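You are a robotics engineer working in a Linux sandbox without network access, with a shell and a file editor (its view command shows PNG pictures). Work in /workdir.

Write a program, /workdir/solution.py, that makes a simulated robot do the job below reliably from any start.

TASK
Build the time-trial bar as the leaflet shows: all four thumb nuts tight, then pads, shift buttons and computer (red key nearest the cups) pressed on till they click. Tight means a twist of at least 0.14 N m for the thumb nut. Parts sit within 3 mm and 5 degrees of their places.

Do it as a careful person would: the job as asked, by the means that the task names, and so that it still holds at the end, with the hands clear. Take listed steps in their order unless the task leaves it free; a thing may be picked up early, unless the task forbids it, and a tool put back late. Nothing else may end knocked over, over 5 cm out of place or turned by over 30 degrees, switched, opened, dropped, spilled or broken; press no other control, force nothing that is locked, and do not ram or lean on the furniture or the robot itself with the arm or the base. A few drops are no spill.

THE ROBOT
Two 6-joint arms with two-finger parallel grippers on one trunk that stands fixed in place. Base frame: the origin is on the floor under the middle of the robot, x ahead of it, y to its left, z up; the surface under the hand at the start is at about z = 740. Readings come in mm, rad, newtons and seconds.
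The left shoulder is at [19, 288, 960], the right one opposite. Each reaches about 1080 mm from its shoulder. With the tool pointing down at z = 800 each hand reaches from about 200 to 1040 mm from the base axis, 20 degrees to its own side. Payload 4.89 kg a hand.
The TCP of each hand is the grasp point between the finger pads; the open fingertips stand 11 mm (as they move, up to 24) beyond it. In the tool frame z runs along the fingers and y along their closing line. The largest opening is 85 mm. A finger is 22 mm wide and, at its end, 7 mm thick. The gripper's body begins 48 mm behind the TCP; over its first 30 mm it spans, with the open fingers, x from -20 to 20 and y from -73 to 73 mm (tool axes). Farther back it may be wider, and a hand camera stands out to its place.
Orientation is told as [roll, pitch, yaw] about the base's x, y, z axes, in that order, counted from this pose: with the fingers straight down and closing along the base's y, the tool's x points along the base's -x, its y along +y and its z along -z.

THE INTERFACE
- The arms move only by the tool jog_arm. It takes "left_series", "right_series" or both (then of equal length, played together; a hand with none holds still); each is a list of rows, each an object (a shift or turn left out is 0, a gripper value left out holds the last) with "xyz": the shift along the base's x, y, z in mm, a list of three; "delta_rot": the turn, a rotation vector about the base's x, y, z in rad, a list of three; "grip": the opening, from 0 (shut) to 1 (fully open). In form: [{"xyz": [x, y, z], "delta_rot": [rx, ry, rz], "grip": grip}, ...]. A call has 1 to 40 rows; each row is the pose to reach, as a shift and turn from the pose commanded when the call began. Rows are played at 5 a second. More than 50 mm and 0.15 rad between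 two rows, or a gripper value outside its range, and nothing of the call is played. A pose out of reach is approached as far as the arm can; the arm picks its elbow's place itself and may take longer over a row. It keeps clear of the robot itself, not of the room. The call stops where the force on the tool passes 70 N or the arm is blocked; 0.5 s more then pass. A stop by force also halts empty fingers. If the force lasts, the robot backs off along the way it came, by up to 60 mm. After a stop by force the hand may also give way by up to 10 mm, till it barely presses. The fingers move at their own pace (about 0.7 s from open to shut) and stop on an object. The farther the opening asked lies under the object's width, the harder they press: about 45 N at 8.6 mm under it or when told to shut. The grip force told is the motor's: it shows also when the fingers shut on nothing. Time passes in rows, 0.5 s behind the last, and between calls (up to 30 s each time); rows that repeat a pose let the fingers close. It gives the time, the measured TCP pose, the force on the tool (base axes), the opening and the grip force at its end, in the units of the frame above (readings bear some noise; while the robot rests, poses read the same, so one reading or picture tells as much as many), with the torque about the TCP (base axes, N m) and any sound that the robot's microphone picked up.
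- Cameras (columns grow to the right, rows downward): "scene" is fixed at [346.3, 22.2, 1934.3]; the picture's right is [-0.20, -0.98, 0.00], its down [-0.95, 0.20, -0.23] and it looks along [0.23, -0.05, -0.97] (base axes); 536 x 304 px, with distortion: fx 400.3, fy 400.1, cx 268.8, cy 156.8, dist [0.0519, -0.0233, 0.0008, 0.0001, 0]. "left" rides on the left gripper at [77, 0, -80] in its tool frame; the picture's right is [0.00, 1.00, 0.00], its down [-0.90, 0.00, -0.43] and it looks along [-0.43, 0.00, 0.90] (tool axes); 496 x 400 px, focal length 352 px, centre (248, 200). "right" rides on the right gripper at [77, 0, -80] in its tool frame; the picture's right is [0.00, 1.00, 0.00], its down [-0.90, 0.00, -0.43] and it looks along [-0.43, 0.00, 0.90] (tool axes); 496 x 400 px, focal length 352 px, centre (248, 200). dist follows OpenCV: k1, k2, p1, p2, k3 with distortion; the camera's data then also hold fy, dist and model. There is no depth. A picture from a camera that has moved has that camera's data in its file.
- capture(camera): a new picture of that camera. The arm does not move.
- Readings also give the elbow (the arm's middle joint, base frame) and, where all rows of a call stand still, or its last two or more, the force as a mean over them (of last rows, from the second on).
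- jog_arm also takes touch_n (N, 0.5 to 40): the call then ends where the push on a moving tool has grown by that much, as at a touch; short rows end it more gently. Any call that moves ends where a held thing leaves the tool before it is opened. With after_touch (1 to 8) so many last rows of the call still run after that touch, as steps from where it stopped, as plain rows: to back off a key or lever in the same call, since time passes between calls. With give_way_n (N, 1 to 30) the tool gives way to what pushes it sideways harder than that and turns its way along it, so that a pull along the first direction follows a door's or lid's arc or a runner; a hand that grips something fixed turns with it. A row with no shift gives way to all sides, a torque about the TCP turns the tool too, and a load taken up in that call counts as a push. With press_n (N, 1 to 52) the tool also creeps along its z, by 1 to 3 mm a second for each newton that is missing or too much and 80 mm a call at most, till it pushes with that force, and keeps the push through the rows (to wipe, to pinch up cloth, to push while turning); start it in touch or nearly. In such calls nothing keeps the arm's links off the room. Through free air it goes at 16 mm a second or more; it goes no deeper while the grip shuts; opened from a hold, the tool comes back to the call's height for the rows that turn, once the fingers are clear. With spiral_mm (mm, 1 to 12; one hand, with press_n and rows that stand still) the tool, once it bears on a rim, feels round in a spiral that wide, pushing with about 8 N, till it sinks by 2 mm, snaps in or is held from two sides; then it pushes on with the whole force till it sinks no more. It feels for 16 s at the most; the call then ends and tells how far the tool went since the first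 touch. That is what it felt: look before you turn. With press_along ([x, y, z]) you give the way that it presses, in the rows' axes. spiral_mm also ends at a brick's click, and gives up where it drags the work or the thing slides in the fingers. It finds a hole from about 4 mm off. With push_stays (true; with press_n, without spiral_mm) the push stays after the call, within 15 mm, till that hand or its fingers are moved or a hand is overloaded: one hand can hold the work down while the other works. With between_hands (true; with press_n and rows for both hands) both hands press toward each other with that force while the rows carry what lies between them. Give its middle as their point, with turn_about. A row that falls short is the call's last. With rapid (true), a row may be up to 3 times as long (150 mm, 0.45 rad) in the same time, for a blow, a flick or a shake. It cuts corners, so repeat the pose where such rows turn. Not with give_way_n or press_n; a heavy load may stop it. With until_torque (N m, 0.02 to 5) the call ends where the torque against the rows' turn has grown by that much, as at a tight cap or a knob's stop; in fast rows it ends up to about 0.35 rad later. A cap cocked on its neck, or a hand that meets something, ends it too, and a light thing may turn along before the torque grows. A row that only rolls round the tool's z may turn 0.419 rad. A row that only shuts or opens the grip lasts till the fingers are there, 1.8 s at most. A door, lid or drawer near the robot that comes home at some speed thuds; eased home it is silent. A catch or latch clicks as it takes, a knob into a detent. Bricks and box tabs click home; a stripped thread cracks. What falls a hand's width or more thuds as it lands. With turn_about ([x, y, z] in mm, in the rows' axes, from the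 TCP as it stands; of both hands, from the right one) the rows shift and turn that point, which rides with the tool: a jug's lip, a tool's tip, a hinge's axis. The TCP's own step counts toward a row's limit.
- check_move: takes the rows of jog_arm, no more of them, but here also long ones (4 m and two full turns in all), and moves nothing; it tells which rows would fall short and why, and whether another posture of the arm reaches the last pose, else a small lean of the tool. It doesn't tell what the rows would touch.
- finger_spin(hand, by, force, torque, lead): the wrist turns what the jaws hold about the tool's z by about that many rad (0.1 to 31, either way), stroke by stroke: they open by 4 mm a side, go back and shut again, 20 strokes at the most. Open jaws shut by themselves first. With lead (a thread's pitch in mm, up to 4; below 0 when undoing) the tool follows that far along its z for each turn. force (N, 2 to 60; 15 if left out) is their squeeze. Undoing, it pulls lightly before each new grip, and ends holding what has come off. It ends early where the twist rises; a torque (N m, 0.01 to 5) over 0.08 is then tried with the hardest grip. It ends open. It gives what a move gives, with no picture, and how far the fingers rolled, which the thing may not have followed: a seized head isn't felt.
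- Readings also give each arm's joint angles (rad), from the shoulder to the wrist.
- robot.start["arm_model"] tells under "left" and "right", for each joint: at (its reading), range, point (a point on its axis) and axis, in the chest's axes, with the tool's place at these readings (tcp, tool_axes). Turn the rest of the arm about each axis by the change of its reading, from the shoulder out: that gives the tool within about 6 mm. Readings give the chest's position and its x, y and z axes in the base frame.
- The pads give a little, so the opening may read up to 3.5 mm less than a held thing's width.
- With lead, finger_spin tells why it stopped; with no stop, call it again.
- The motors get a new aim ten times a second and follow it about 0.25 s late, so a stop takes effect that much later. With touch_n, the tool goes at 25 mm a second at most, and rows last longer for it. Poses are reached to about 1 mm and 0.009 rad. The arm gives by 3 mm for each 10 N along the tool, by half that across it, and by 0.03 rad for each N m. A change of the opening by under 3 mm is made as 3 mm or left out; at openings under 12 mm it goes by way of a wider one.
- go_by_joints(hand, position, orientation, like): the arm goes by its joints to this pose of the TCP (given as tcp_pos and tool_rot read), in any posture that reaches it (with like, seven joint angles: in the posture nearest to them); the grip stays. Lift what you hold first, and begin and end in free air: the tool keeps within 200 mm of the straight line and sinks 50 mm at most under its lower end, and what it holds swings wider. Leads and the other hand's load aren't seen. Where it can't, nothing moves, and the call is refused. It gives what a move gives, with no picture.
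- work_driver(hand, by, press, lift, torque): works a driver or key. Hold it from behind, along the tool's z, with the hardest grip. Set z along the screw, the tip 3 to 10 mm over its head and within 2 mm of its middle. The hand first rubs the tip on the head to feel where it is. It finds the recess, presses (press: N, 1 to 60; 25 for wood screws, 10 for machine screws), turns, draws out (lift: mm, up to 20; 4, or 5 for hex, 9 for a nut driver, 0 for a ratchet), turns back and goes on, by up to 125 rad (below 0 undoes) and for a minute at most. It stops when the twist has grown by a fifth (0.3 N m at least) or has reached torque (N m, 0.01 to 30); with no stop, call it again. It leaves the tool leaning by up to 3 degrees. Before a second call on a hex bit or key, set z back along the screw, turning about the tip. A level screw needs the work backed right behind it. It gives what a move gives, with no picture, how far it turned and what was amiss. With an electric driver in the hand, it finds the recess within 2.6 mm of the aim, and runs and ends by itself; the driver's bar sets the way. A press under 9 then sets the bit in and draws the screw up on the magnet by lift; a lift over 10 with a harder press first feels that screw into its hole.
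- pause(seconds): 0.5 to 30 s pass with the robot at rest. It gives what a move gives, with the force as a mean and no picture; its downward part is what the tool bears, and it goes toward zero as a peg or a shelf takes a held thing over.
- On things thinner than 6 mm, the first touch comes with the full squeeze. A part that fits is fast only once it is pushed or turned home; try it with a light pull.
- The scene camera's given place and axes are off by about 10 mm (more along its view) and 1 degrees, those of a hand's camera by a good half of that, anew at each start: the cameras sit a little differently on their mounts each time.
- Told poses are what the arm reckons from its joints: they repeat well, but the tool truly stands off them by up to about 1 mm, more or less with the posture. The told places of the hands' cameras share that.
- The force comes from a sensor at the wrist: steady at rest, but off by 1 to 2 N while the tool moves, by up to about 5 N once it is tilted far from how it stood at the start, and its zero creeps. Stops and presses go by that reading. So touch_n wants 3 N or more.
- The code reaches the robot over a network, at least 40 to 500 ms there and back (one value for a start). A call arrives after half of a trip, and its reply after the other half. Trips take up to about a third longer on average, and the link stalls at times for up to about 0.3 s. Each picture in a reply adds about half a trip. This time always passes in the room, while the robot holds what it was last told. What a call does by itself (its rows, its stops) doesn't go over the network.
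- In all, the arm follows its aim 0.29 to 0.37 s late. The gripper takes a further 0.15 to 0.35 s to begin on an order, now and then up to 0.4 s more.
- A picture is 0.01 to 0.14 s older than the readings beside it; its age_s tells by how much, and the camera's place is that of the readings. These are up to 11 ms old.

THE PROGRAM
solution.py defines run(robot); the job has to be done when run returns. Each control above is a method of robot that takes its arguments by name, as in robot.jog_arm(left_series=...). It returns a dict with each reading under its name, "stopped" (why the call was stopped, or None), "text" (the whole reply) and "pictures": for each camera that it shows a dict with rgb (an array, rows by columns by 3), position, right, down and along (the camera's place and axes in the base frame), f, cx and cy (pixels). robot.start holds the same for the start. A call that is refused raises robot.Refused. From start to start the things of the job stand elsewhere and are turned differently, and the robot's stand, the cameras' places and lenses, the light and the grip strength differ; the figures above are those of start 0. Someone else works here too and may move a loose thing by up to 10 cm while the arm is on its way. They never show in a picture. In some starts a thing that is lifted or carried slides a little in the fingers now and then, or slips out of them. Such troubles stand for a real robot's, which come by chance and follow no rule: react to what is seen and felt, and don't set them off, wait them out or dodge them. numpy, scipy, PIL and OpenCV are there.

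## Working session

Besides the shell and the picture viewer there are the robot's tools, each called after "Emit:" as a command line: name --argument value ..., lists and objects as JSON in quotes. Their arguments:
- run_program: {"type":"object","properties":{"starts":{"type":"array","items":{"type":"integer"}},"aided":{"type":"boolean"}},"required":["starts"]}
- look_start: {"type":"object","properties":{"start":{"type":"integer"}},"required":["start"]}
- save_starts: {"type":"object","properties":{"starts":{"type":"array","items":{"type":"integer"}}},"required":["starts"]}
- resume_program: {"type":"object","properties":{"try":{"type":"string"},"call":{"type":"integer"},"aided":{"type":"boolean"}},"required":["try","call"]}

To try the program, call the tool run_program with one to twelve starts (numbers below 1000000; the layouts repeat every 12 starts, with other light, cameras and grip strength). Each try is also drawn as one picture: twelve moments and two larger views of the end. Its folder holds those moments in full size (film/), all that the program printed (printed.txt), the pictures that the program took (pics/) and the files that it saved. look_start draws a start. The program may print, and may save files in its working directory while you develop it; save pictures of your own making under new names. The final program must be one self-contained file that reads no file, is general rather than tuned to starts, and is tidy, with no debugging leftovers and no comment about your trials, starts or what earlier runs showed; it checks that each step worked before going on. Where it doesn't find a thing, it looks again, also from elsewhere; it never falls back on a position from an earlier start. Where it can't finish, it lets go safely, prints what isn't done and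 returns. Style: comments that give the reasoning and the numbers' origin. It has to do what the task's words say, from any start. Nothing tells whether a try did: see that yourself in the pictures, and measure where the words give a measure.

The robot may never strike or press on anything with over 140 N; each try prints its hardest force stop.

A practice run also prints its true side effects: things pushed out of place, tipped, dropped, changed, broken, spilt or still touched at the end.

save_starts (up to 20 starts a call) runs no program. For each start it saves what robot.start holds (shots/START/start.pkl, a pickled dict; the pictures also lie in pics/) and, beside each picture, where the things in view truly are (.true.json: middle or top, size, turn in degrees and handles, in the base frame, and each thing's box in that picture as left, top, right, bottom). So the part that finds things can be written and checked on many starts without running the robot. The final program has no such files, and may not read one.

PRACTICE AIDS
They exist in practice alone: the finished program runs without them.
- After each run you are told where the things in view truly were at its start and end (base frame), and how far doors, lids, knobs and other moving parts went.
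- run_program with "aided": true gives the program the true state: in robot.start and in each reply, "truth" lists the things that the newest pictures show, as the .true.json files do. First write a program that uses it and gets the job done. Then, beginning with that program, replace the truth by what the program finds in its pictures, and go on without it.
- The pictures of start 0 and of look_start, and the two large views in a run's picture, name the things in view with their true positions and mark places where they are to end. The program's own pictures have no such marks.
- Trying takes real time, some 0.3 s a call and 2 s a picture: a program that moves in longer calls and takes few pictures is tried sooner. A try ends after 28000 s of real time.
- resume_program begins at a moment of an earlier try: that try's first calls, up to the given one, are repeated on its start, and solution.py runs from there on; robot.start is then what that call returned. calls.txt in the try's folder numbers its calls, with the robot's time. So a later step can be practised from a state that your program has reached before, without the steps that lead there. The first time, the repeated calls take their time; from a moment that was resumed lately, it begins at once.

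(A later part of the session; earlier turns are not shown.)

View /workdir/v/a.png

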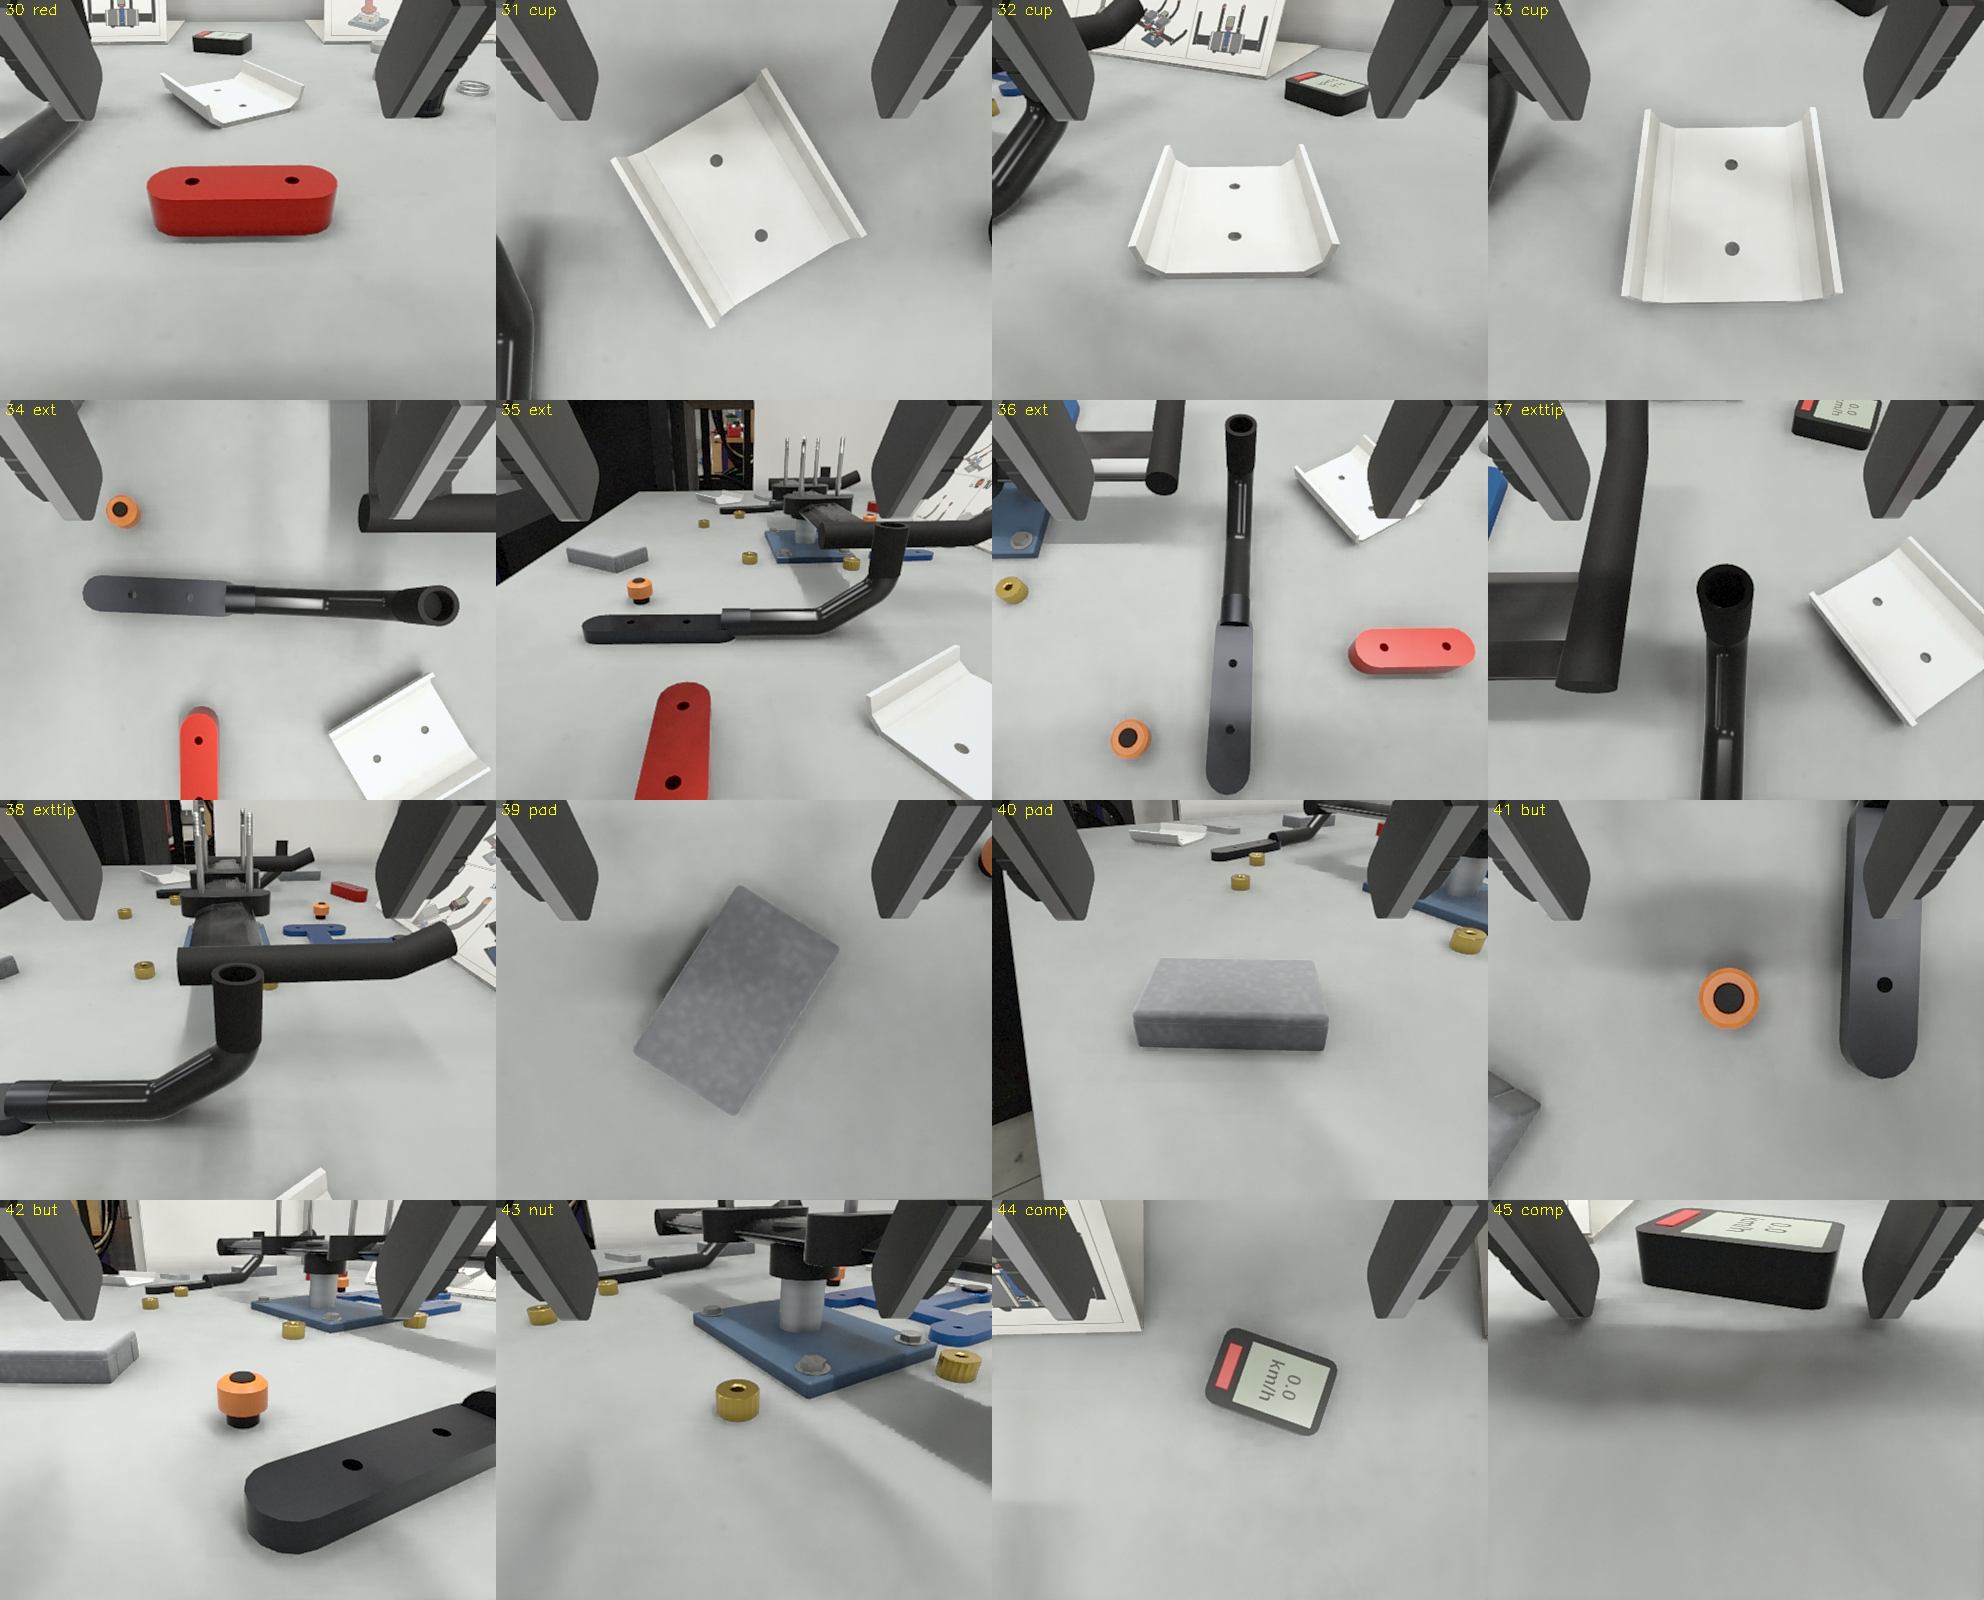

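```bash
cd /workdir; cat > ba.py <<'EOF'
import pickle,cv2,numpy as np,itertools
from scipy.optimize import least_squares
from scipy.spatial.transform import Rotation as Rot
S=pickle.load(open('runs/005_start1/shots.pkl','rb'))
def cam(p,x):
    R=np.array([p['right'],p['down'],p['along']]).T
    u,_,vt=np.linalg.svd(R);R=u@vt
    return R@Rot.from_rotvec(x[3:6]).as_matrix(),np.array(p['position'])+R@x[:3]
def ray(uv,x):
    q=(uv-[248+x[8],200+x[9]])/(352.2+x[6]); q=q*(1+x[7]*(q**2).sum(1))[:,None]
    d=np.c_[q,np.ones(len(q))]; return d/np.linalg.norm(d,axis=1)[:,None]
if __name__=='__main__':
    sift=cv2.SIFT_create(contrastThreshold=.02,enable_precise_upscale=True)
    F={}
    for i in list(range(12))+list(range(18,29)):
        g=cv2.cvtColor(S[i]['rgb'],cv2.COLOR_RGB2GRAY); m=np.full(g.shape,255,np.uint8); m[270:,:125]=0;m[270:,385:]=0
        k,d=sift.detectAndCompute(g,m); F[i]=(np.array([a.pt for a in k]),d,np.array([a.size for a in k]))
    M=[]
    for i,j in itertools.combinations(F,2):
        mm=[a for a,b in cv2.BFMatcher().knnMatch(F[i][1],F[j][1],2) if a.distance<.65*b.distance and F[i][2][a.queryIdx]<8]
        if len(mm)>3 and np.linalg.norm(S[i]['position']-S[j]['position'])>20: M.append((i,j,F[i][0][[a.queryIdx for a in mm]],F[j][0][[a.trainIdx for a in mm]]))
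    def res(x,split=False):
        x=np.r_[x,np.zeros(10-len(x))]
        C={i:cam(S[i],x) for i in F};out=[]
        for i,j,a,b in M:
            d1=ray(a,x)@C[i][0].T;d2=ray(b,x)@C[j][0].T;t=C[j][1]-C[i][1];t/=np.linalg.norm(t)
            n1=np.cross(t,d1);n2=np.cross(t,d2)
            out.append((n1*d2).sum(1)/np.sqrt((n1**2).sum(1)+(n2**2).sum(1))*352)
        return out if split else np.concatenate(out)
    for n in (6,7,8,10):
        x=np.zeros(n)
        for fs in (3,1,.3): x=least_squares(res,x,loss='cauchy',f_scale=fs,x_scale='jac').x
        r=res(x);print(np.round(x,4),len(r),np.median(abs(r)))
        if n==6: np.save('cal005.npy',x)
EOF
python3 ba.py
```

```text
[-1.7547e+00 -9.8100e-01  9.7626e+00 -2.2000e-03 -4.6000e-03  5.5000e-03] 7477 0.3392919177456158
[-1.6829e+00 -1.1118e+00  8.8642e+00 -2.7000e-03 -4.8000e-03  5.4000e-03
  8.6130e-01] 7477 0.33613561566612904
[-1.6741e+00 -1.0774e+00  8.7520e+00 -2.6000e-03 -4.8000e-03  5.4000e-03
  8.5170e-01 -9.0000e-04] 7477 0.336343790154559
[-1.7973e+00 -1.0328e+00  9.6485e+00 -3.5000e-03 -6.4000e-03  5.7000e-03
  5.4460e-01 -5.0000e-04 -7.4200e-01  5.6770e-01] 7477 0.33276938278175394
```

```bash
cd /workdir; cat > rect.py <<'EOF'
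from ba import *
X=np.load('cal005.npy')
def proj(i,P):
    R,c=cam(S[i],X);q=(P-c)@R;return q[...,:2]/q[...,2:]*352.2+[248,200]
def tri(obs):
    A=np.zeros((3,3));b=np.zeros(3)
    for i,uv in obs:
        R,c=cam(S[i],X);d=R@np.r_[(np.array(uv)-[248,200])/352.2,1];d/=np.linalg.norm(d);M=np.eye(3)-np.outer(d,d);A+=M;b+=M@c
    return np.linalg.solve(A,b)
def rect(i,o,ea,eb,ra,rb,s=4,g=.55,step=10):
    o,ea,eb=map(lambda v:np.array(v,float),(o,ea,eb))
    a=np.arange(ra[0],ra[1],1/s);b=np.arange(rb[1],rb[0],-1/s)
    P=o+a[None,:,None]*ea+b[:,None,None]*eb;uv=proj(i,P).astype(np.float32)
    im=cv2.remap((255*(S[i]['rgb'][:,:,::-1]/255.)**g).astype(np.uint8),uv[...,0],uv[...,1],cv2.INTER_CUBIC)
    ov=im.copy()
    for v in range(int(np.ceil(ra[0]/step))*step,int(ra[1]),step):
        x=int((v-ra[0])*s);cv2.line(ov,(x,0),(x,9999),(0,255,0),1)
    for v in range(int(np.ceil(rb[0]/step))*step,int(rb[1]),step):
        y=int((rb[1]-v)*s);cv2.line(ov,(0,y),(9999,y),(0,255,0),1)
    im=cv2.addWeighted(im,.75,ov,.25,0)
    for v in range(int(np.ceil(ra[0]/step))*step,int(ra[1]),step): 
        if (v//step)%2==0: cv2.putText(im,str(v),(int((v-ra[0])*s)-8,10),0,.35,(0,0,255),1)
    for v in range(int(np.ceil(rb[0]/step))*step,int(rb[1]),step): cv2.putText(im,str(v),(0,int((rb[1]-v)*s)+3),0,.35,(0,0,255),1)
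    return im
def stack(rows,f='v/a.png'):
    R=[]
    for r in rows:
        H=max(i.shape[0] for i in r);R.append(np.hstack([cv2.copyMakeBorder(i,0,H-i.shape[0],0,4,0) for i in r]))
    W=max(i.shape[1] for i in R);cv2.imwrite(f,np.vstack([cv2.copyMakeBorder(i,0,4,0,W-i.shape[1],0) for i in R]))
if __name__=='__main__':
    f=lambda i,x,y,cx,cy:(i,(495-(x-cx*496),399-(y-cy*400)))
    print(tri([f(18,121,211,0,0),f(19,629,252,1,0),f(20,1123,168,2,0)]))
    print(tri([f(18,365,210,0,0),f(19,850,250,1,0),f(20,1347,164,2,0)]))
    print(tri([f(18,134,134,0,0),f(19,630,164,1,0),f(20,1138,125,2,0)]))
    print(tri([f(18,350,133,0,0),f(19,849,162,1,0),f(20,1329,122,2,0)]))
    print('foot',tri([f(18,157,261,0,0),f(20,1144,252,2,0)]),tri([f(18,169,188,0,0),f(20,1160,203,2,0)]))
    print('plate',tri([f(18,154,314,0,0),f(20,1136,353,2,0),f(21,1624,361,3,0)]),tri([f(18,334,313,0,0),f(20,1339,351,2,0),f(21,1842,360,3,0)]))
EOF
python3 rect.py
```

```text
[628.97609409  19.32881739 883.76545718]
[628.98556133 -90.54167009 884.59380316]
[672.67021013  19.99304022 883.00356612]
[672.82966041 -90.5242449  883.68266951]
foot [621.10814664  15.29019758 830.94479733] [672.45177733  15.10205355 823.4411313 ]
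plate [603.08978143  32.83626948 749.42329708] [ 602.8900369  -104.54374175  749.56577423]
```

```bash
cd /workdir; cat > t2.py <<'EOF'
from rect import *
O=[650.9,-35.4,740]
ex,ey,ez=np.eye(3)
stack([[rect(19,np.add(O,[0,0,77]),-ey,ex,(-130,130),(-60,60),3.5),rect(28,np.add(O,[0,0,70]),-ey,ex,(20,230),(-60,160),3)],
 [rect(21,O,-ey,ez,(-130,130),(-10,150),3.5),rect(27,np.add(O,[0,-180,0]),ex,ez,(-50,150),(30,120),4)],
 [rect(38,np.add(O,[0,-55,0]),ex,ez,(-60,60),(30,150),3),rect(19,np.add(O,[147,0,9]),-ey,ex,(-80,80),(-85,85),2.5),rect(24,np.add(O,[147,0,9]),-ey,ex,(-80,80),(-85,85),2.5),rect(21,np.add(O,[-50,0,0]),-ey,ez,(-80,80),(-10,60),3.5)]])
EOF
python3 t2.py
```

```text
(no output)
```

View /workdir/v/a.png

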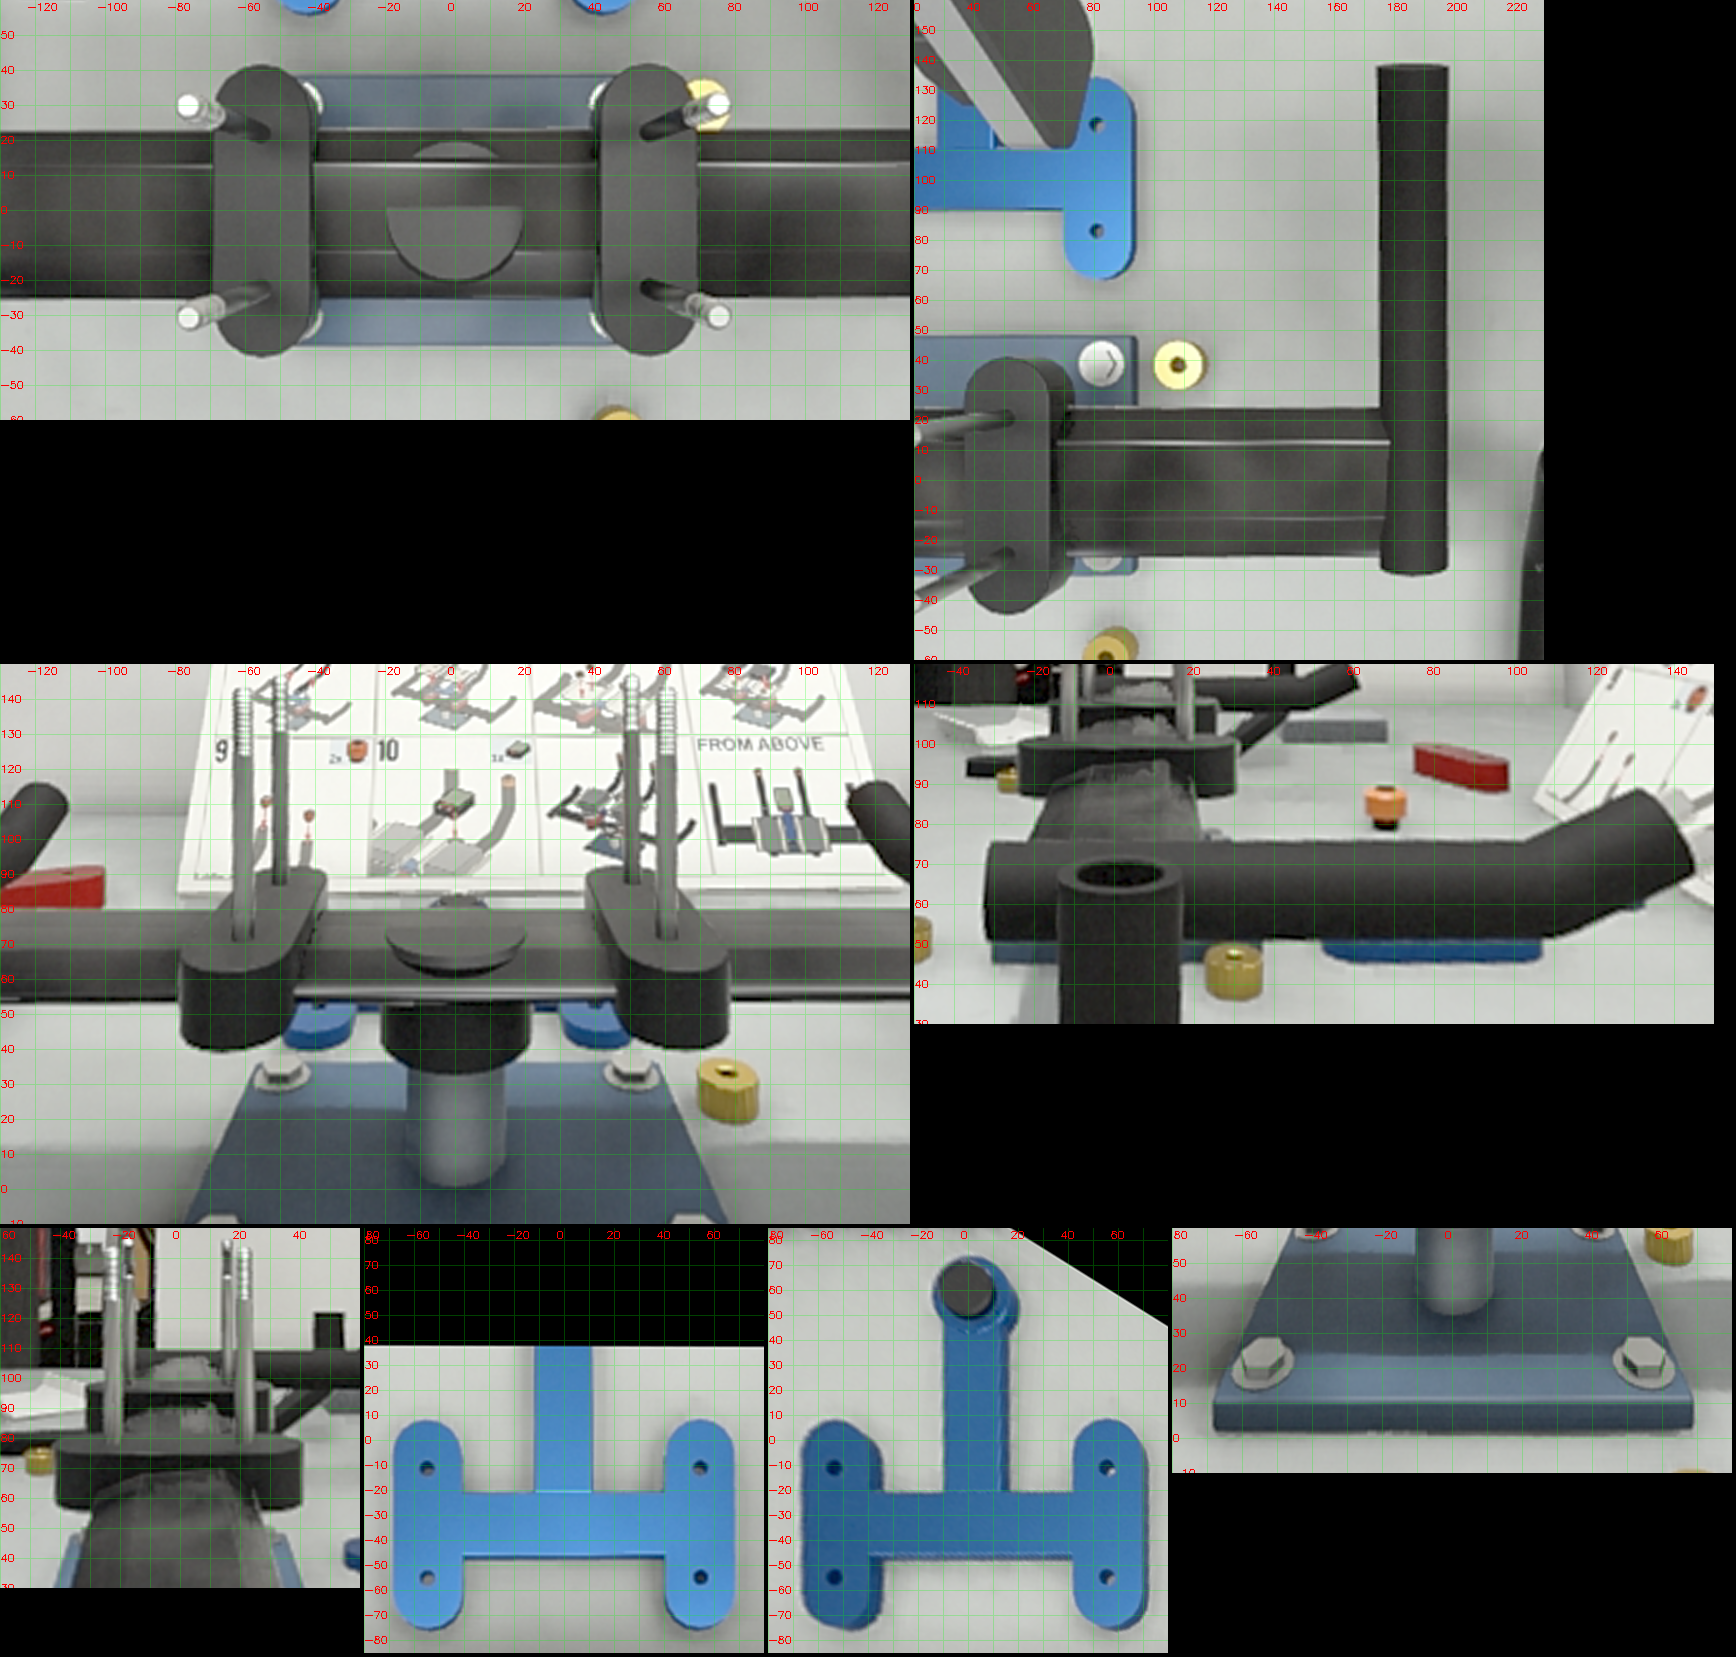

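```bash
mkdir -p /workdir/src; cd /workdir; cat > src/a_geom.py <<'EOF'
import itertools

import cv2
import numpy as np
from scipy import ndimage
from scipy.spatial import ConvexHull
from scipy.spatial.transform import Rotation


# ---------------------------------------------------------------------------------------------
# Poses: 4 x 4 matrices, mm and rad
# ---------------------------------------------------------------------------------------------

def pose(at=(0, 0, 0), turn=(0, 0, 0)):
    """The pose with this origin and this rotation (a rotation vector or a matrix)."""
    m = np.eye(4)
    m[:3, :3] = turn if np.ndim(turn) == 2 else Rotation.from_rotvec(turn).as_matrix()
    m[:3, 3] = at
    return m


def flat(x, y, z, yaw=0.0):
    return pose((x, y, z), (0, 0, yaw))


def inv(m):
    return pose(-m[:3, :3].T @ m[:3, 3], m[:3, :3].T)


def apply(m, points):
    return np.asarray(points, float) @ m[:3, :3].T + m[:3, 3]


def shifted(m, by):
    return pose(m[:3, 3] + by, m[:3, :3])


def turn_between(a, b):
    """The rotation vector, in the parent's axes, that takes pose a's axes to b's."""
    return Rotation.from_matrix(b[:3, :3] @ a[:3, :3].T).as_rotvec()


def gap_between(a, b):
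    """Distance and angle between two poses."""
    return norm(b[:3, 3] - a[:3, 3]), norm(turn_between(a, b))


def blend(a, b, s):
    return pose(a[:3, 3] + s * (b[:3, 3] - a[:3, 3]),
                Rotation.from_rotvec(s * turn_between(a, b)).as_matrix() @ a[:3, :3])


def yaw_of(m):
    return np.arctan2(m[1, 0], m[0, 0])


def tilt_of(m):
    return np.arccos(np.clip(m[2, 2], -1, 1))


def wrap(angle):
    return (angle + np.pi) % (2 * np.pi) - np.pi


def norm(v):
    return np.linalg.norm(v, axis=-1)


def unit(v):
    v = np.asarray(v, float)
    return v / np.maximum(norm(v), 1e-9)[..., None]


def grid(*axes):
    return np.array(list(itertools.product(*axes)), float)


# ---------------------------------------------------------------------------------------------
# Shapes: unions of convex solids. One description serves for seeing and for keeping clear.
# ---------------------------------------------------------------------------------------------

def circle(radius, x=0.0, y=0.0, n=24):
    a = (np.arange(n) + 0.5) * 2 * np.pi / n
    return np.c_[x + radius * np.cos(a), y + radius * np.sin(a)]


def rounded(length, width, radius, x=0.0, y=0.0):
    """Outline of a rectangle with round corners; a stadium where the radius is half the width."""
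    ring = circle(radius)
    return ring + np.sign(ring) * [length / 2 - radius, width / 2 - radius] + [x, y]


def level(outline, z):
    return np.c_[outline, np.full(len(outline), z)]


def prism(outline, z0, z1):
    return np.r_[level(outline, z0), level(outline, z1)]


def box(xs, ys, zs):
    return grid(xs, ys, zs)


def tube(a, b, radius):
    """A round bar between two points of one x-z plane."""
    along = unit(np.subtract(b, a))
    ring = circle(radius) @ np.array([[0, 1, 0], np.cross(along, [0, 1, 0])])
    return np.r_[ring + a, ring + b]


class Solid:
    """The convex hull of some points."""

    def __init__(self, points):
        self.hull = ConvexHull(points)
        self.corners = self.hull.points[self.hull.vertices]
        self.planes = np.unique(self.hull.equations.round(5), axis=0)
        self.low, self.high = self.corners.min(0), self.corners.max(0)

    def edges(self):
        """Each edge's ends and the normals of the two faces that meet there."""
        hull = self.hull
        for i, (triangle, neighbours) in enumerate(zip(hull.simplices, hull.neighbors)):
            for k, j in enumerate(neighbours):
                if j > i and hull.equations[i, :3] @ hull.equations[j, :3] < 0.9999:
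                    yield *hull.points[np.delete(triangle, k)], hull.equations[i, :3], hull.equations[j, :3]

    def distance(self, points):
        """Distance from the solid: negative inside, and never overstated."""
        return (points @ self.planes[:, :3].T + self.planes[:, 3]).max(1)

    def hides(self, points, eye, grow):
        """Whether the solid, grown by so many mm, lies between each point and the eye."""
        start = points @ self.planes[:, :3].T + self.planes[:, 3] - grow
        end = self.planes[:, :3] @ eye + self.planes[:, 3] - grow
        with np.errstate(divide="ignore", invalid="ignore"):
            cut = start / (start - end)
        enter = np.where(start > 0, np.where(end > 0, np.inf, cut), 0).max(1)
        return enter < np.where(end > 0, cut, 1).min(1)


class Shape:
    """Solids, and marks: closed lines on level faces, such as the rims of holes."""

    def __init__(self, solids, marks=(), spacing=3.0):
        self.solids = [Solid(s) for s in solids]
        self.corners = np.vstack([s.corners for s in self.solids])
        up = np.array([0.0, 0, 1])
        lines = [(*edge, edge[2] @ edge[3] < 0.87, False) for s in self.solids for edge in s.edges()]
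        for mark in marks:
            facing = up if mark[0, 2] > 0 else -up
            lines += [(a, b, facing, facing, True, True) for a, b in zip(mark, np.roll(mark, 1, 0))]
        rows = []
        for a, b, one, other, sharp, is_mark in lines:
            length = norm(b - a)
            n = max(1, round(length / spacing))
            rows += [[*(a + (b - a) * (k + 0.5) / n), *(b - a) / length, *one, *other, sharp, is_mark, length / n]
                     for k in range(n)]
        rows = np.array(rows)
        # An edge whose outside lies in or against a neighbouring solid is no edge of the whole.
        outside = rows[:, :3] + 0.6 * unit(rows[:, 6:9] + rows[:, 9:12])
        joined = np.zeros(len(rows), bool)
        for face in (rows[:, 6:9], rows[:, 9:12]):
            joined |= self.distance(rows[:, :3] + 0.3 * face) < 0.05
        rows = rows[~joined & (self.distance(outside) > 0.05) | (rows[:, 13] > 0)]
        self.points, self.tangents, self.faces = rows[:, :3], rows[:, 3:6], (rows[:, 6:9], rows[:, 9:12])
        self.sharp, self.is_mark, self.lengths = rows[:, 12] > 0, rows[:, 13] > 0, rows[:, 14]

    def distance(self, points, up_to=30.0):
        found = np.full(len(points), up_to)
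        for s in self.solids:
            near = np.all((points > s.low - up_to) & (points < s.high + up_to), axis=1)
            if near.any():
                found[near] = np.minimum(found[near], s.distance(points[near]))
        return found

    def hides(self, points, eye, grow):
        hidden = np.zeros(len(points), bool)
        rays = unit(points - eye)
        for s in self.solids:
            to_middle = (s.low + s.high) / 2 - eye
            near = ~hidden & (norm(np.cross(rays, to_middle)) < norm(s.high - s.low) / 2 + 2 * abs(grow))
            if near.any():
                hidden[near] = s.hides(points[near], eye, grow)
        return hidden

    def edges_seen(self, eye):
        """Indices of the edge points that show from this eye, and which of them are outline."""
        front = [np.einsum("ij,ij->i", eye - self.points, face) > 0 for face in self.faces]
        index = np.flatnonzero((front[0] != front[1]) | (self.sharp & front[0]))
        index = index[~self.hides(self.points[index], eye, -0.15)]
        return index, (front[0] != front[1])[index]
EOF
cat > fitdev.py <<'EOF'
import sys,pickle
exec(open('/workdir/src/a_geom.py').read())
from scipy.optimize import least_squares
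F=352.2
class V:
    def __init__(s,p,x):
        R=np.array([p['right'],p['down'],p['along']]).T;u,_,vt=np.linalg.svd(R)
        s.told=pose(p['position'],u@vt);s.cam=s.told@pose(x[:3],x[3:6]);s.rgb=p['rgb']
        s.img=cv2.GaussianBlur(np.sqrt(p['rgb'].astype(np.float32)+8)*16,(0,0),.6)
    def proj(s,P):
        q=apply(inv(s.cam),P);return q[:,:2]/q[:,2:]*F+[247.5,199.5]
def measure(v,sh,T,rng,occ=(),mask=True):
    eye=apply(inv(T),v.cam[:3,3]);idx,out=sh.edges_seen(eye)
    P=apply(T,sh.points[idx]);uv=v.proj(P);t=unit(v.proj(P+.1*sh.tangents[idx]@T[:3,:3].T)-uv);n=np.c_[-t[:,1],t[:,0]]
    ok=(uv>4).all(1)&(uv<[491,395]).all(1)&(apply(inv(v.cam),P)[:,2]>20)
    if mask: ok&=~((uv[:,1]>272)&((uv[:,0]<130)|(uv[:,0]>385)))
    for o,To in occ: ok&=~o.hides(apply(inv(To),P),apply(inv(To),v.cam[:3,3]),1)
    idx,uv,n=idx[ok],uv[ok],n[ok]
    if not len(idx): return idx,uv,n,np.zeros(0)
    s=np.arange(-rng-1,rng+1.01,.5);Q=(uv[:,None]+s[None,:,None]*n[:,None]).astype(np.float32)
    pr=cv2.remap(v.img,Q[...,0],Q[...,1],cv2.INTER_CUBIC,borderMode=cv2.BORDER_REPLICATE)
    g=norm(pr[:,2:]-pr[:,:-2]);s=s[1:-1]
    pk=(g[:,1:-1]>=g[:,2:])&(g[:,1:-1]>g[:,:-2]);sc=np.where(pk,g[:,1:-1]*np.exp(-.5*(s[1:-1]/rng*1.2)**2),0)
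    k=sc.argmax(1)+1;r=np.arange(len(k));a,b,c=g[r,k-1],g[r,k],g[r,k+1]
    d=s[k]+.25*(a-c)/np.minimum(a-2*b+c,-1e-6);w=np.clip((b-5)/15,0,1)*(sc.max(1)>0)*np.minimum(1,sh.lengths[idx]/1.5)
    return idx,uv+d[:,None]*n,n,w
def fitdims(build,d0,free,views,T0,dof=(0,1,5),rngs=(5,3,2,2,1.5),occ=(),pervw=True,mask=True):
    d=dict(d0);T=T0.copy()
    for rng in rngs:
        sh=build(d);J=[];R=[];W=[]
        # point motion by dimension: nearest matching sample of the perturbed shape
        from scipy.spatial import cKDTree
        dP=[]
        for k in free:
            e=dict(d);e[k]+=.02;s2=build(e)
            f=lambda s:np.c_[s.points,3*abs(s.tangents),3*(s.faces[0]+s.faces[1])]
            dd,j=cKDTree(f(s2)).query(f(sh));m=(s2.points[j]-sh.points);m-=sh.tangents*(m*sh.tangents).sum(1)[:,None];m[norm(m)>.2]=0;dP.append(m/.02)
        for vi,v in enumerate(views):
            idx,uv,n,w=measure(v,sh,T,rng,occ,mask)
            if not len(idx): continue
            p=sh.points[idx];f=lambda T,p:((v.proj(apply(T,p))-uv)*n).sum(1);r=f(T,p);cols=[]
            for a in dof:
                e=np.zeros(6);e[a]=1e-4;cols.append((f(T@pose(e[:3],e[3:]),p)-r)/1e-4)
            for m in dP: cols.append((f(T,p+1e-3*m[idx])-r)/1e-3)
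            sv=np.zeros((len(r),2*len(views)));sv[:,2*vi:2*vi+2]=n
            J.append(np.c_[np.array(cols).T,sv]);R.append(r);W.append(w)
        J=np.vstack(J);R=np.concatenate(R);W=np.concatenate(W);x=np.zeros(J.shape[1])
        pri=np.r_[np.full(len(dof),1e-3),np.full(len(free),.05),np.full(2*len(views),20 if pervw else 1e6)]
        for it in range(8):
            w=W/(1+((R+J@x)/(rng/3))**2);x=-np.linalg.solve(J.T@(J*w[:,None])+np.diag(pri),J.T@(w*R))
        e=np.zeros(6);e[list(dof)]=x[:len(dof)];T=T@pose(e[:3],e[3:])
        for k,a in zip(free,x[len(dof):]): d[k]+=a
    rr=(R+J@x)[W>.3]
    print('pose',T[:3,3].round(2),np.degrees(Rotation.from_matrix(T[:3,:3]).as_euler('xyz')).round(2),'med',np.median(abs(rr)).round(2),len(rr),{k:round(float(d[k]),2) for k in free})
    return d,T
def overlay(v,items,sc=3,crop=True,g=.6):
    im=cv2.resize((255*(v.rgb[:,:,::-1]/255.)**g).astype(np.uint8),None,fx=sc,fy=sc,interpolation=cv2.INTER_CUBIC);al=[]
    for sh,T in items:
        idx,_=sh.edges_seen(apply(inv(T),v.cam[:3,3]));uv=(v.proj(apply(T,sh.points[idx]))+.5)*sc-.5;al.append(uv)
        for a in uv:
            if abs(a).max()<1e4: cv2.circle(im,(int(a[0]*8),int(a[1]*8)),6,(0,255,0),-1,cv2.LINE_AA,3)
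    if crop:
        uv=np.vstack(al);lo=np.maximum(uv.min(0)-20,0).astype(int);hi=(uv.max(0)+20).astype(int);im=im[lo[1]:hi[1],lo[0]:hi[0]]
    return im[::-1,::-1]
def stack(rows,f='/workdir/v/a.png'):
    R=[]
    for r in rows:
        H=max(i.shape[0] for i in r);R.append(np.hstack([cv2.copyMakeBorder(i,0,H-i.shape[0],0,4,0) for i in r]))
    W=max(i.shape[1] for i in R);cv2.imwrite(f,np.vstack([cv2.copyMakeBorder(i,0,4,0,W-i.shape[1],0) for i in R]))
EOF
cat > t3.py <<'EOF'
from fitdev import *
S=pickle.load(open('runs/005_start1/shots.pkl','rb'));X=np.load('cal005.npy');X[3]-=.5/F*0;
VV=[V(p,X) for p in S]
def stand(d):
    s=[box((-d['px'],d['px']),(-d['py'],d['py']),(0,d['pz'])),prism(circle(d['post']),d['pz'],d['cz']),prism(circle(d['cr']),d['cz'],d['cz2'])]
    s.append(np.array([(x,y,z) for y in (-d['hy'],d['hy']) for x,z in ((d['b0'],d['bz']),(d['b1'],d['bz']),(-d['bx'],d['bz']+d['bh']),(d['bx'],d['bz']+d['bh']),(-d['bx'],d['bz']-d['bh']),(d['bx'],d['bz']-d['bh']))]))
    for k in (-1,1):
        s.append(prism(rounded(d['pl'],d['pw'],d['pw']/2-.001,0,k*d['sy']),d['p0'],d['p1']))
        s.append(tube((d['h0'],k*d['hy'],d['hz']),(d['h1'],k*d['hy'],d['hz']),d['hr']))
        s.append(tube((d['h1'],k*d['hy'],d['hz']),(d['h2'],k*d['hy'],d['hz2']),d['hr']))
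        for j in (-1,1):
            s.append(prism(circle(d['sr'],j*d['sx'],k*d['sy'],16),d['p1'],d['sz']))
            s.append(prism(circle(d['wr'],j*d['wx'],k*d['wy']),d['pz'],d['pz']+1.5))
    return Shape(s)
d=dict(px=50,py=70,pz=10,post=14,cz=42,cr=20,cz2=73,hy=183,b0=-25,b1=24,bz=64,bx=12,bh=8,pl=84,pw=28,sy=55,p0=56,p1=76,h0=-30,h1=103,h2=138,hz=64,hz2=78,hr=11.5,sr=3,sx=22,sz=143,wr=9,wx=38,wy=58)
vs=[VV[i] for i in list(range(12))+list(range(18,29))]
d,T=fitdims(stand,d,list(d),vs,flat(650.9,-35.4,740),dof=(0,1,2,5))
stack([[overlay(VV[i],[(stand(d),T)],2,False) for i in r] for r in ((18,22),(23,25))])
EOF
time python3 t3.py
```

```text
pose [651.35 -35.43 741.44] [0.   0.   0.12] med 0.28 18588 {'px': 49.57, 'py': 69.38, 'pz': 8.16, 'post': 14.24, 'cz': 41.69, 'cr': 20.12, 'cz2': 72.82, 'hy': 185.35, 'b0': -26.49, 'b1': 23.96, 'bz': 64.51, 'bx': 13.58, 'bh': 9.39, 'pl': 82.87, 'pw': 27.46, 'sy': 54.83, 'p0': 59.57, 'p1': 78.12, 'h0': -29.73, 'h1': 104.08, 'h2': 133.96, 'hz': 64.87, 'hz2': 78.69, 'hr': 11.46, 'sr': 2.84, 'sx': 21.9, 'sz': 142.6, 'wr': 9.17, 'wx': 37.9, 'wy': 57.83}
real	0m18.066s
user	0m18.622s
sys	0m0.391s
```

View /workdir/v/a.png

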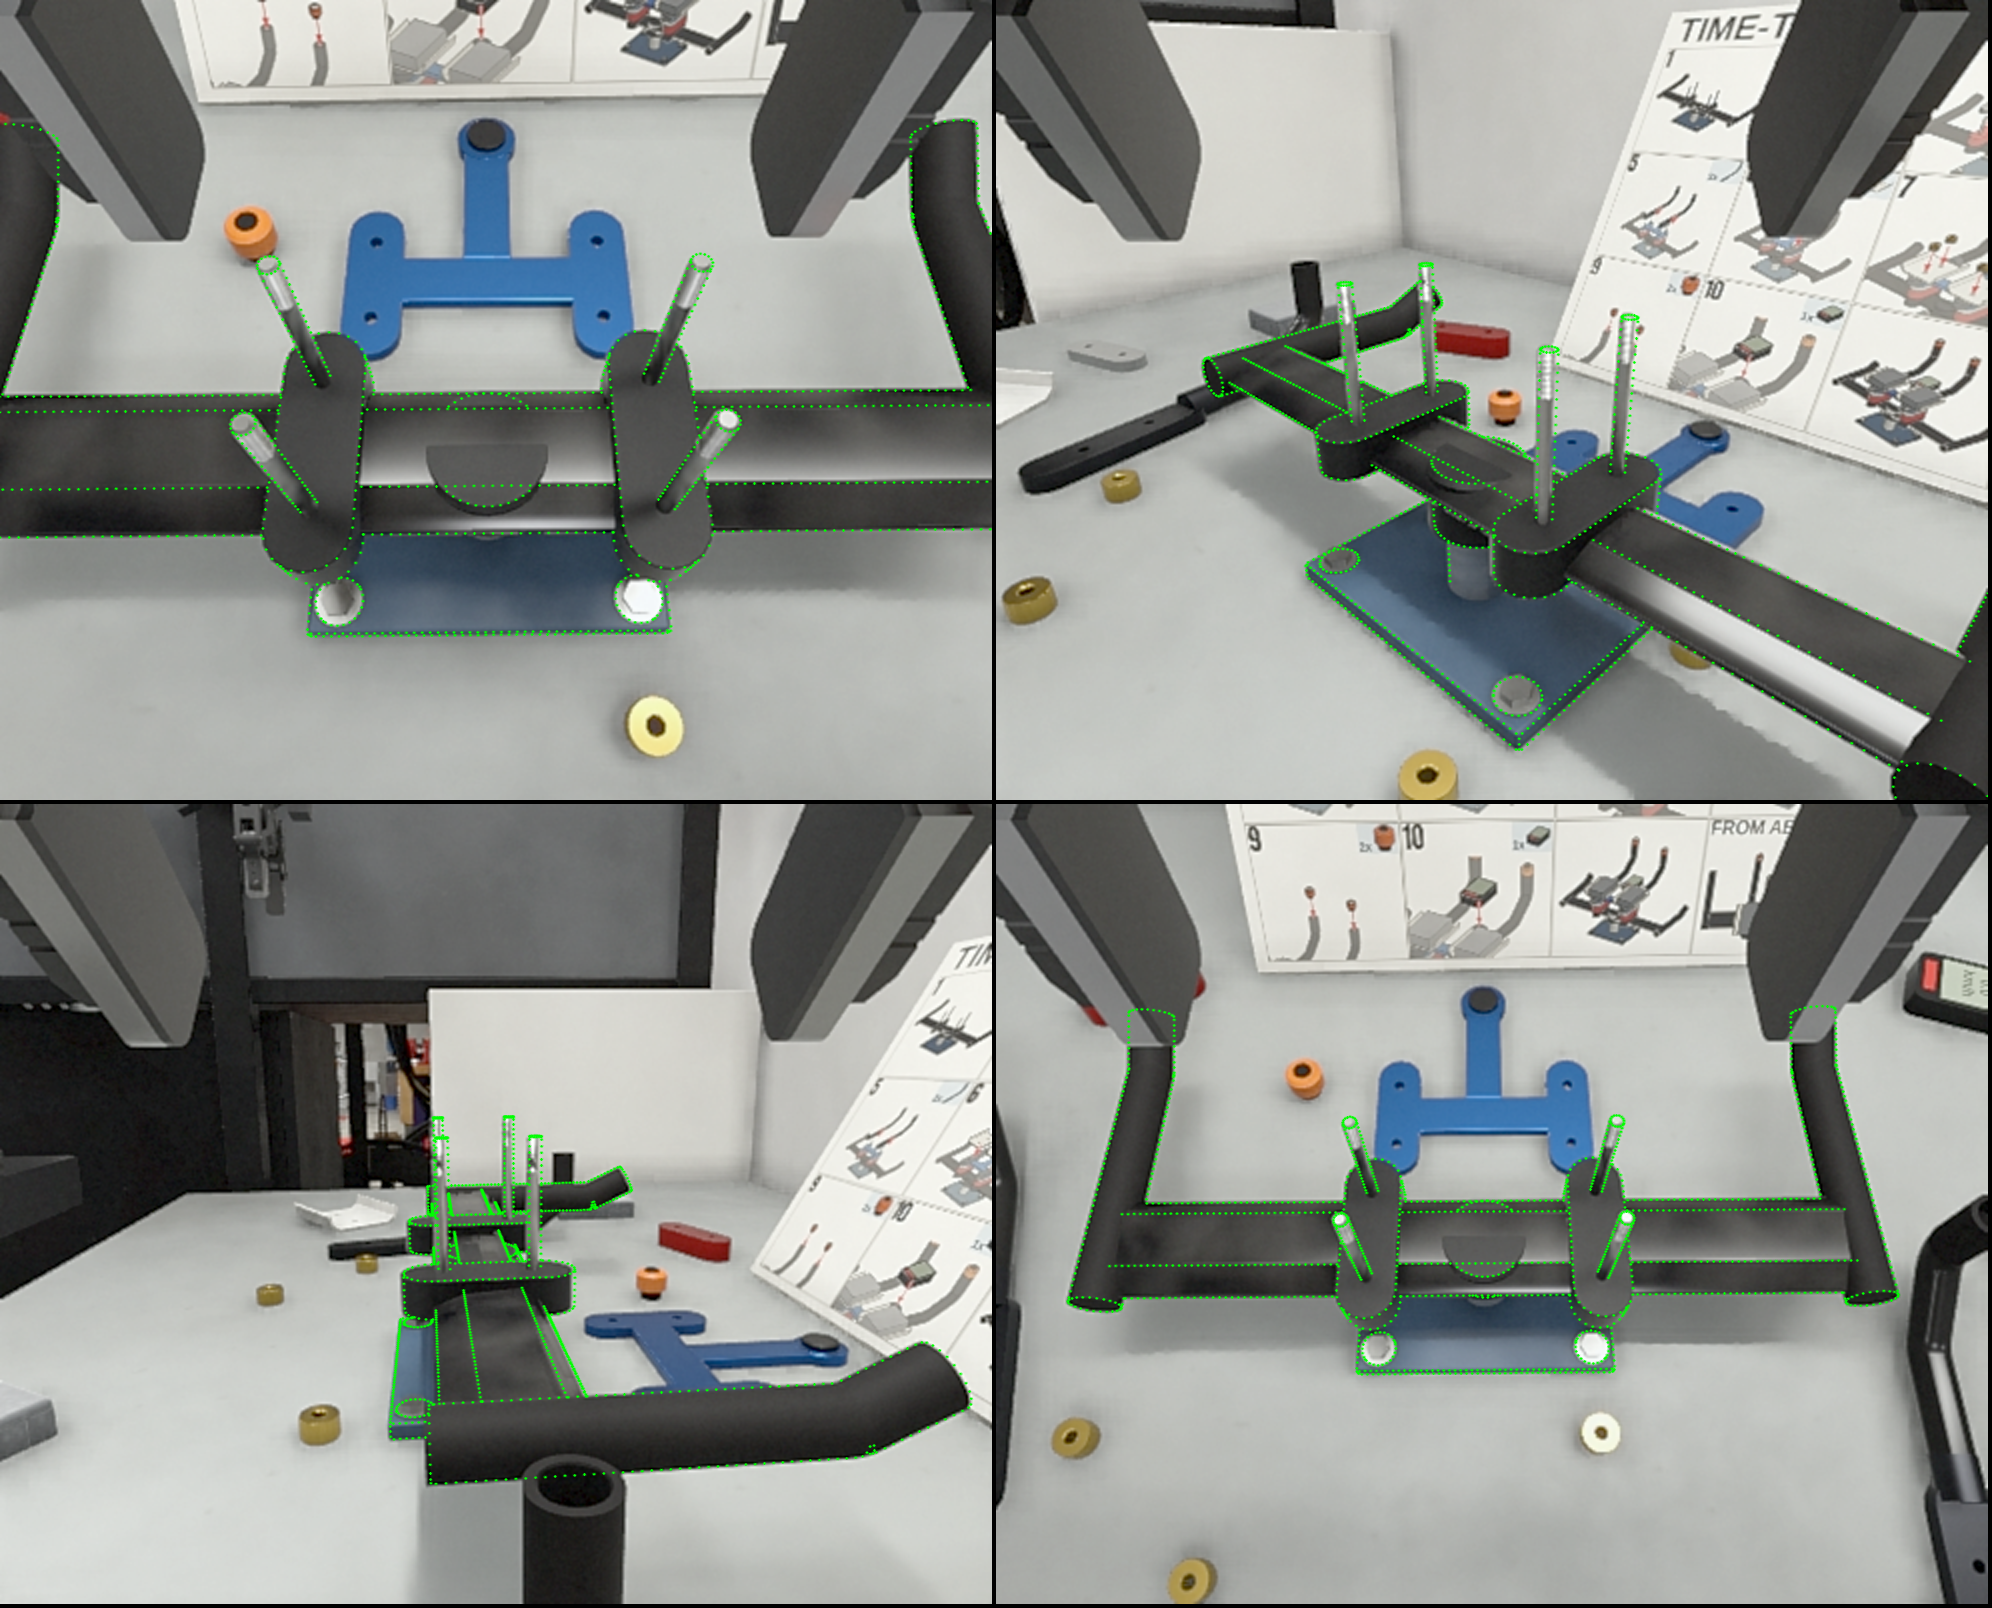

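```bash
cd /workdir; cat > t4.py <<'EOF'
exec(open('t3.py').read().split("d,T=fitdims")[0])
d.update({'px': 49.57, 'py': 69.38, 'pz': 8.16, 'post': 14.24, 'cz': 41.69, 'cr': 20.12, 'cz2': 72.82, 'hy': 185.35, 'b0': -26.49, 'b1': 23.96, 'bz': 64.51, 'bx': 13.58, 'bh': 9.39, 'pl': 82.87, 'pw': 27.46, 'sy': 54.83, 'p0': 59.57, 'p1': 78.12, 'h0': -29.73, 'h1': 104.08, 'h2': 133.96, 'hz': 64.87, 'hz2': 78.69, 'hr': 11.46, 'sr': 2.84, 'sx': 21.9, 'sz': 142.6, 'wr': 9.17, 'wx': 37.9, 'wy': 57.83})
for g in (1,1.6,2.2):
    for v in vs: v.img=cv2.GaussianBlur(((v.rgb.astype(np.float32)/255)**g*255*g**.5).astype(np.float32),(0,0),.6)
    fitdims(stand,d,list(d),vs,flat(651.35,-35.4,741.4,.002),dof=(0,1,2,5),rngs=(2,1.5,1.5))
im=VV[18].rgb
print(im[136:146,380,1],im[82:92,250,1],im[190:205,450,1])
EOF
time python3 t4.py
```

```text
pose [651.33 -35.42 741.25] [0.   0.   0.12] med 0.26 17884 {'px': 49.58, 'py': 69.37, 'pz': 8.47, 'post': 14.22, 'cz': 41.85, 'cr': 20.1, 'cz2': 73.01, 'hy': 185.34, 'b0': -26.6, 'b1': 24.09, 'bz': 64.72, 'bx': 13.57, 'bh': 9.44, 'pl': 83.02, 'pw': 27.41, 'sy': 54.83, 'p0': 59.6, 'p1': 78.38, 'h0': -29.76, 'h1': 104.31, 'h2': 134.11, 'hz': 65.02, 'hz2': 78.94, 'hr': 11.63, 'sr': 2.85, 'sx': 21.91, 'sz': 142.66, 'wr': 9.1, 'wx': 37.93, 'wy': 57.81}
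pose [651.32 -35.4  741.01] [0.   0.   0.12] med 0.25 15973 {'px': 49.58, 'py': 69.36, 'pz': 8.87, 'post': 14.19, 'cz': 42.05, 'cr': 20.06, 'cz2': 73.3, 'hy': 185.35, 'b0': -26.73, 'b1': 24.23, 'bz': 65.0, 'bx': 13.54, 'bh': 9.48, 'pl': 83.16, 'pw': 27.43, 'sy': 54.81, 'p0': 59.74, 'p1': 78.74, 'h0': -29.84, 'h1': 104.45, 'h2': 134.24, 'hz': 65.24, 'hz2': 79.22, 'hr': 11.78, 'sr': 2.87, 'sx': 21.89, 'sz': 142.84, 'wr': 9.03, 'wx': 37.95, 'wy': 57.81}
pose [651.31 -35.39 740.71] [0.   0.   0.12] med 0.25 13946 {'px': 49.59, 'py': 69.36, 'pz': 9.25, 'post': 14.17, 'cz': 42.12, 'cr': 19.98, 'cz2': 73.65, 'hy': 185.37, 'b0': -26.8, 'b1': 24.34, 'bz': 65.3, 'bx': 13.5, 'bh': 9.54, 'pl': 83.24, 'pw': 27.79, 'sy': 54.78, 'p0': 60.08, 'p1': 79.02, 'h0': -29.91, 'h1': 104.44, 'h2': 134.35, 'hz': 65.5, 'hz2': 79.5, 'hr': 11.87, 'sr': 2.89, 'sx': 21.87, 'sz': 143.11, 'wr': 8.98, 'wx': 37.96, 'wy': 57.8}
[10 10  9 11 11 12 12 12 13 13] [66 37 40 53 61 62 62 62 61 59] [ 27  26  24  23  23  23  22  22  21  17  11   4  52 129 135]
real	0m29.663s
user	0m30.732s
sys	0m0.384s
```

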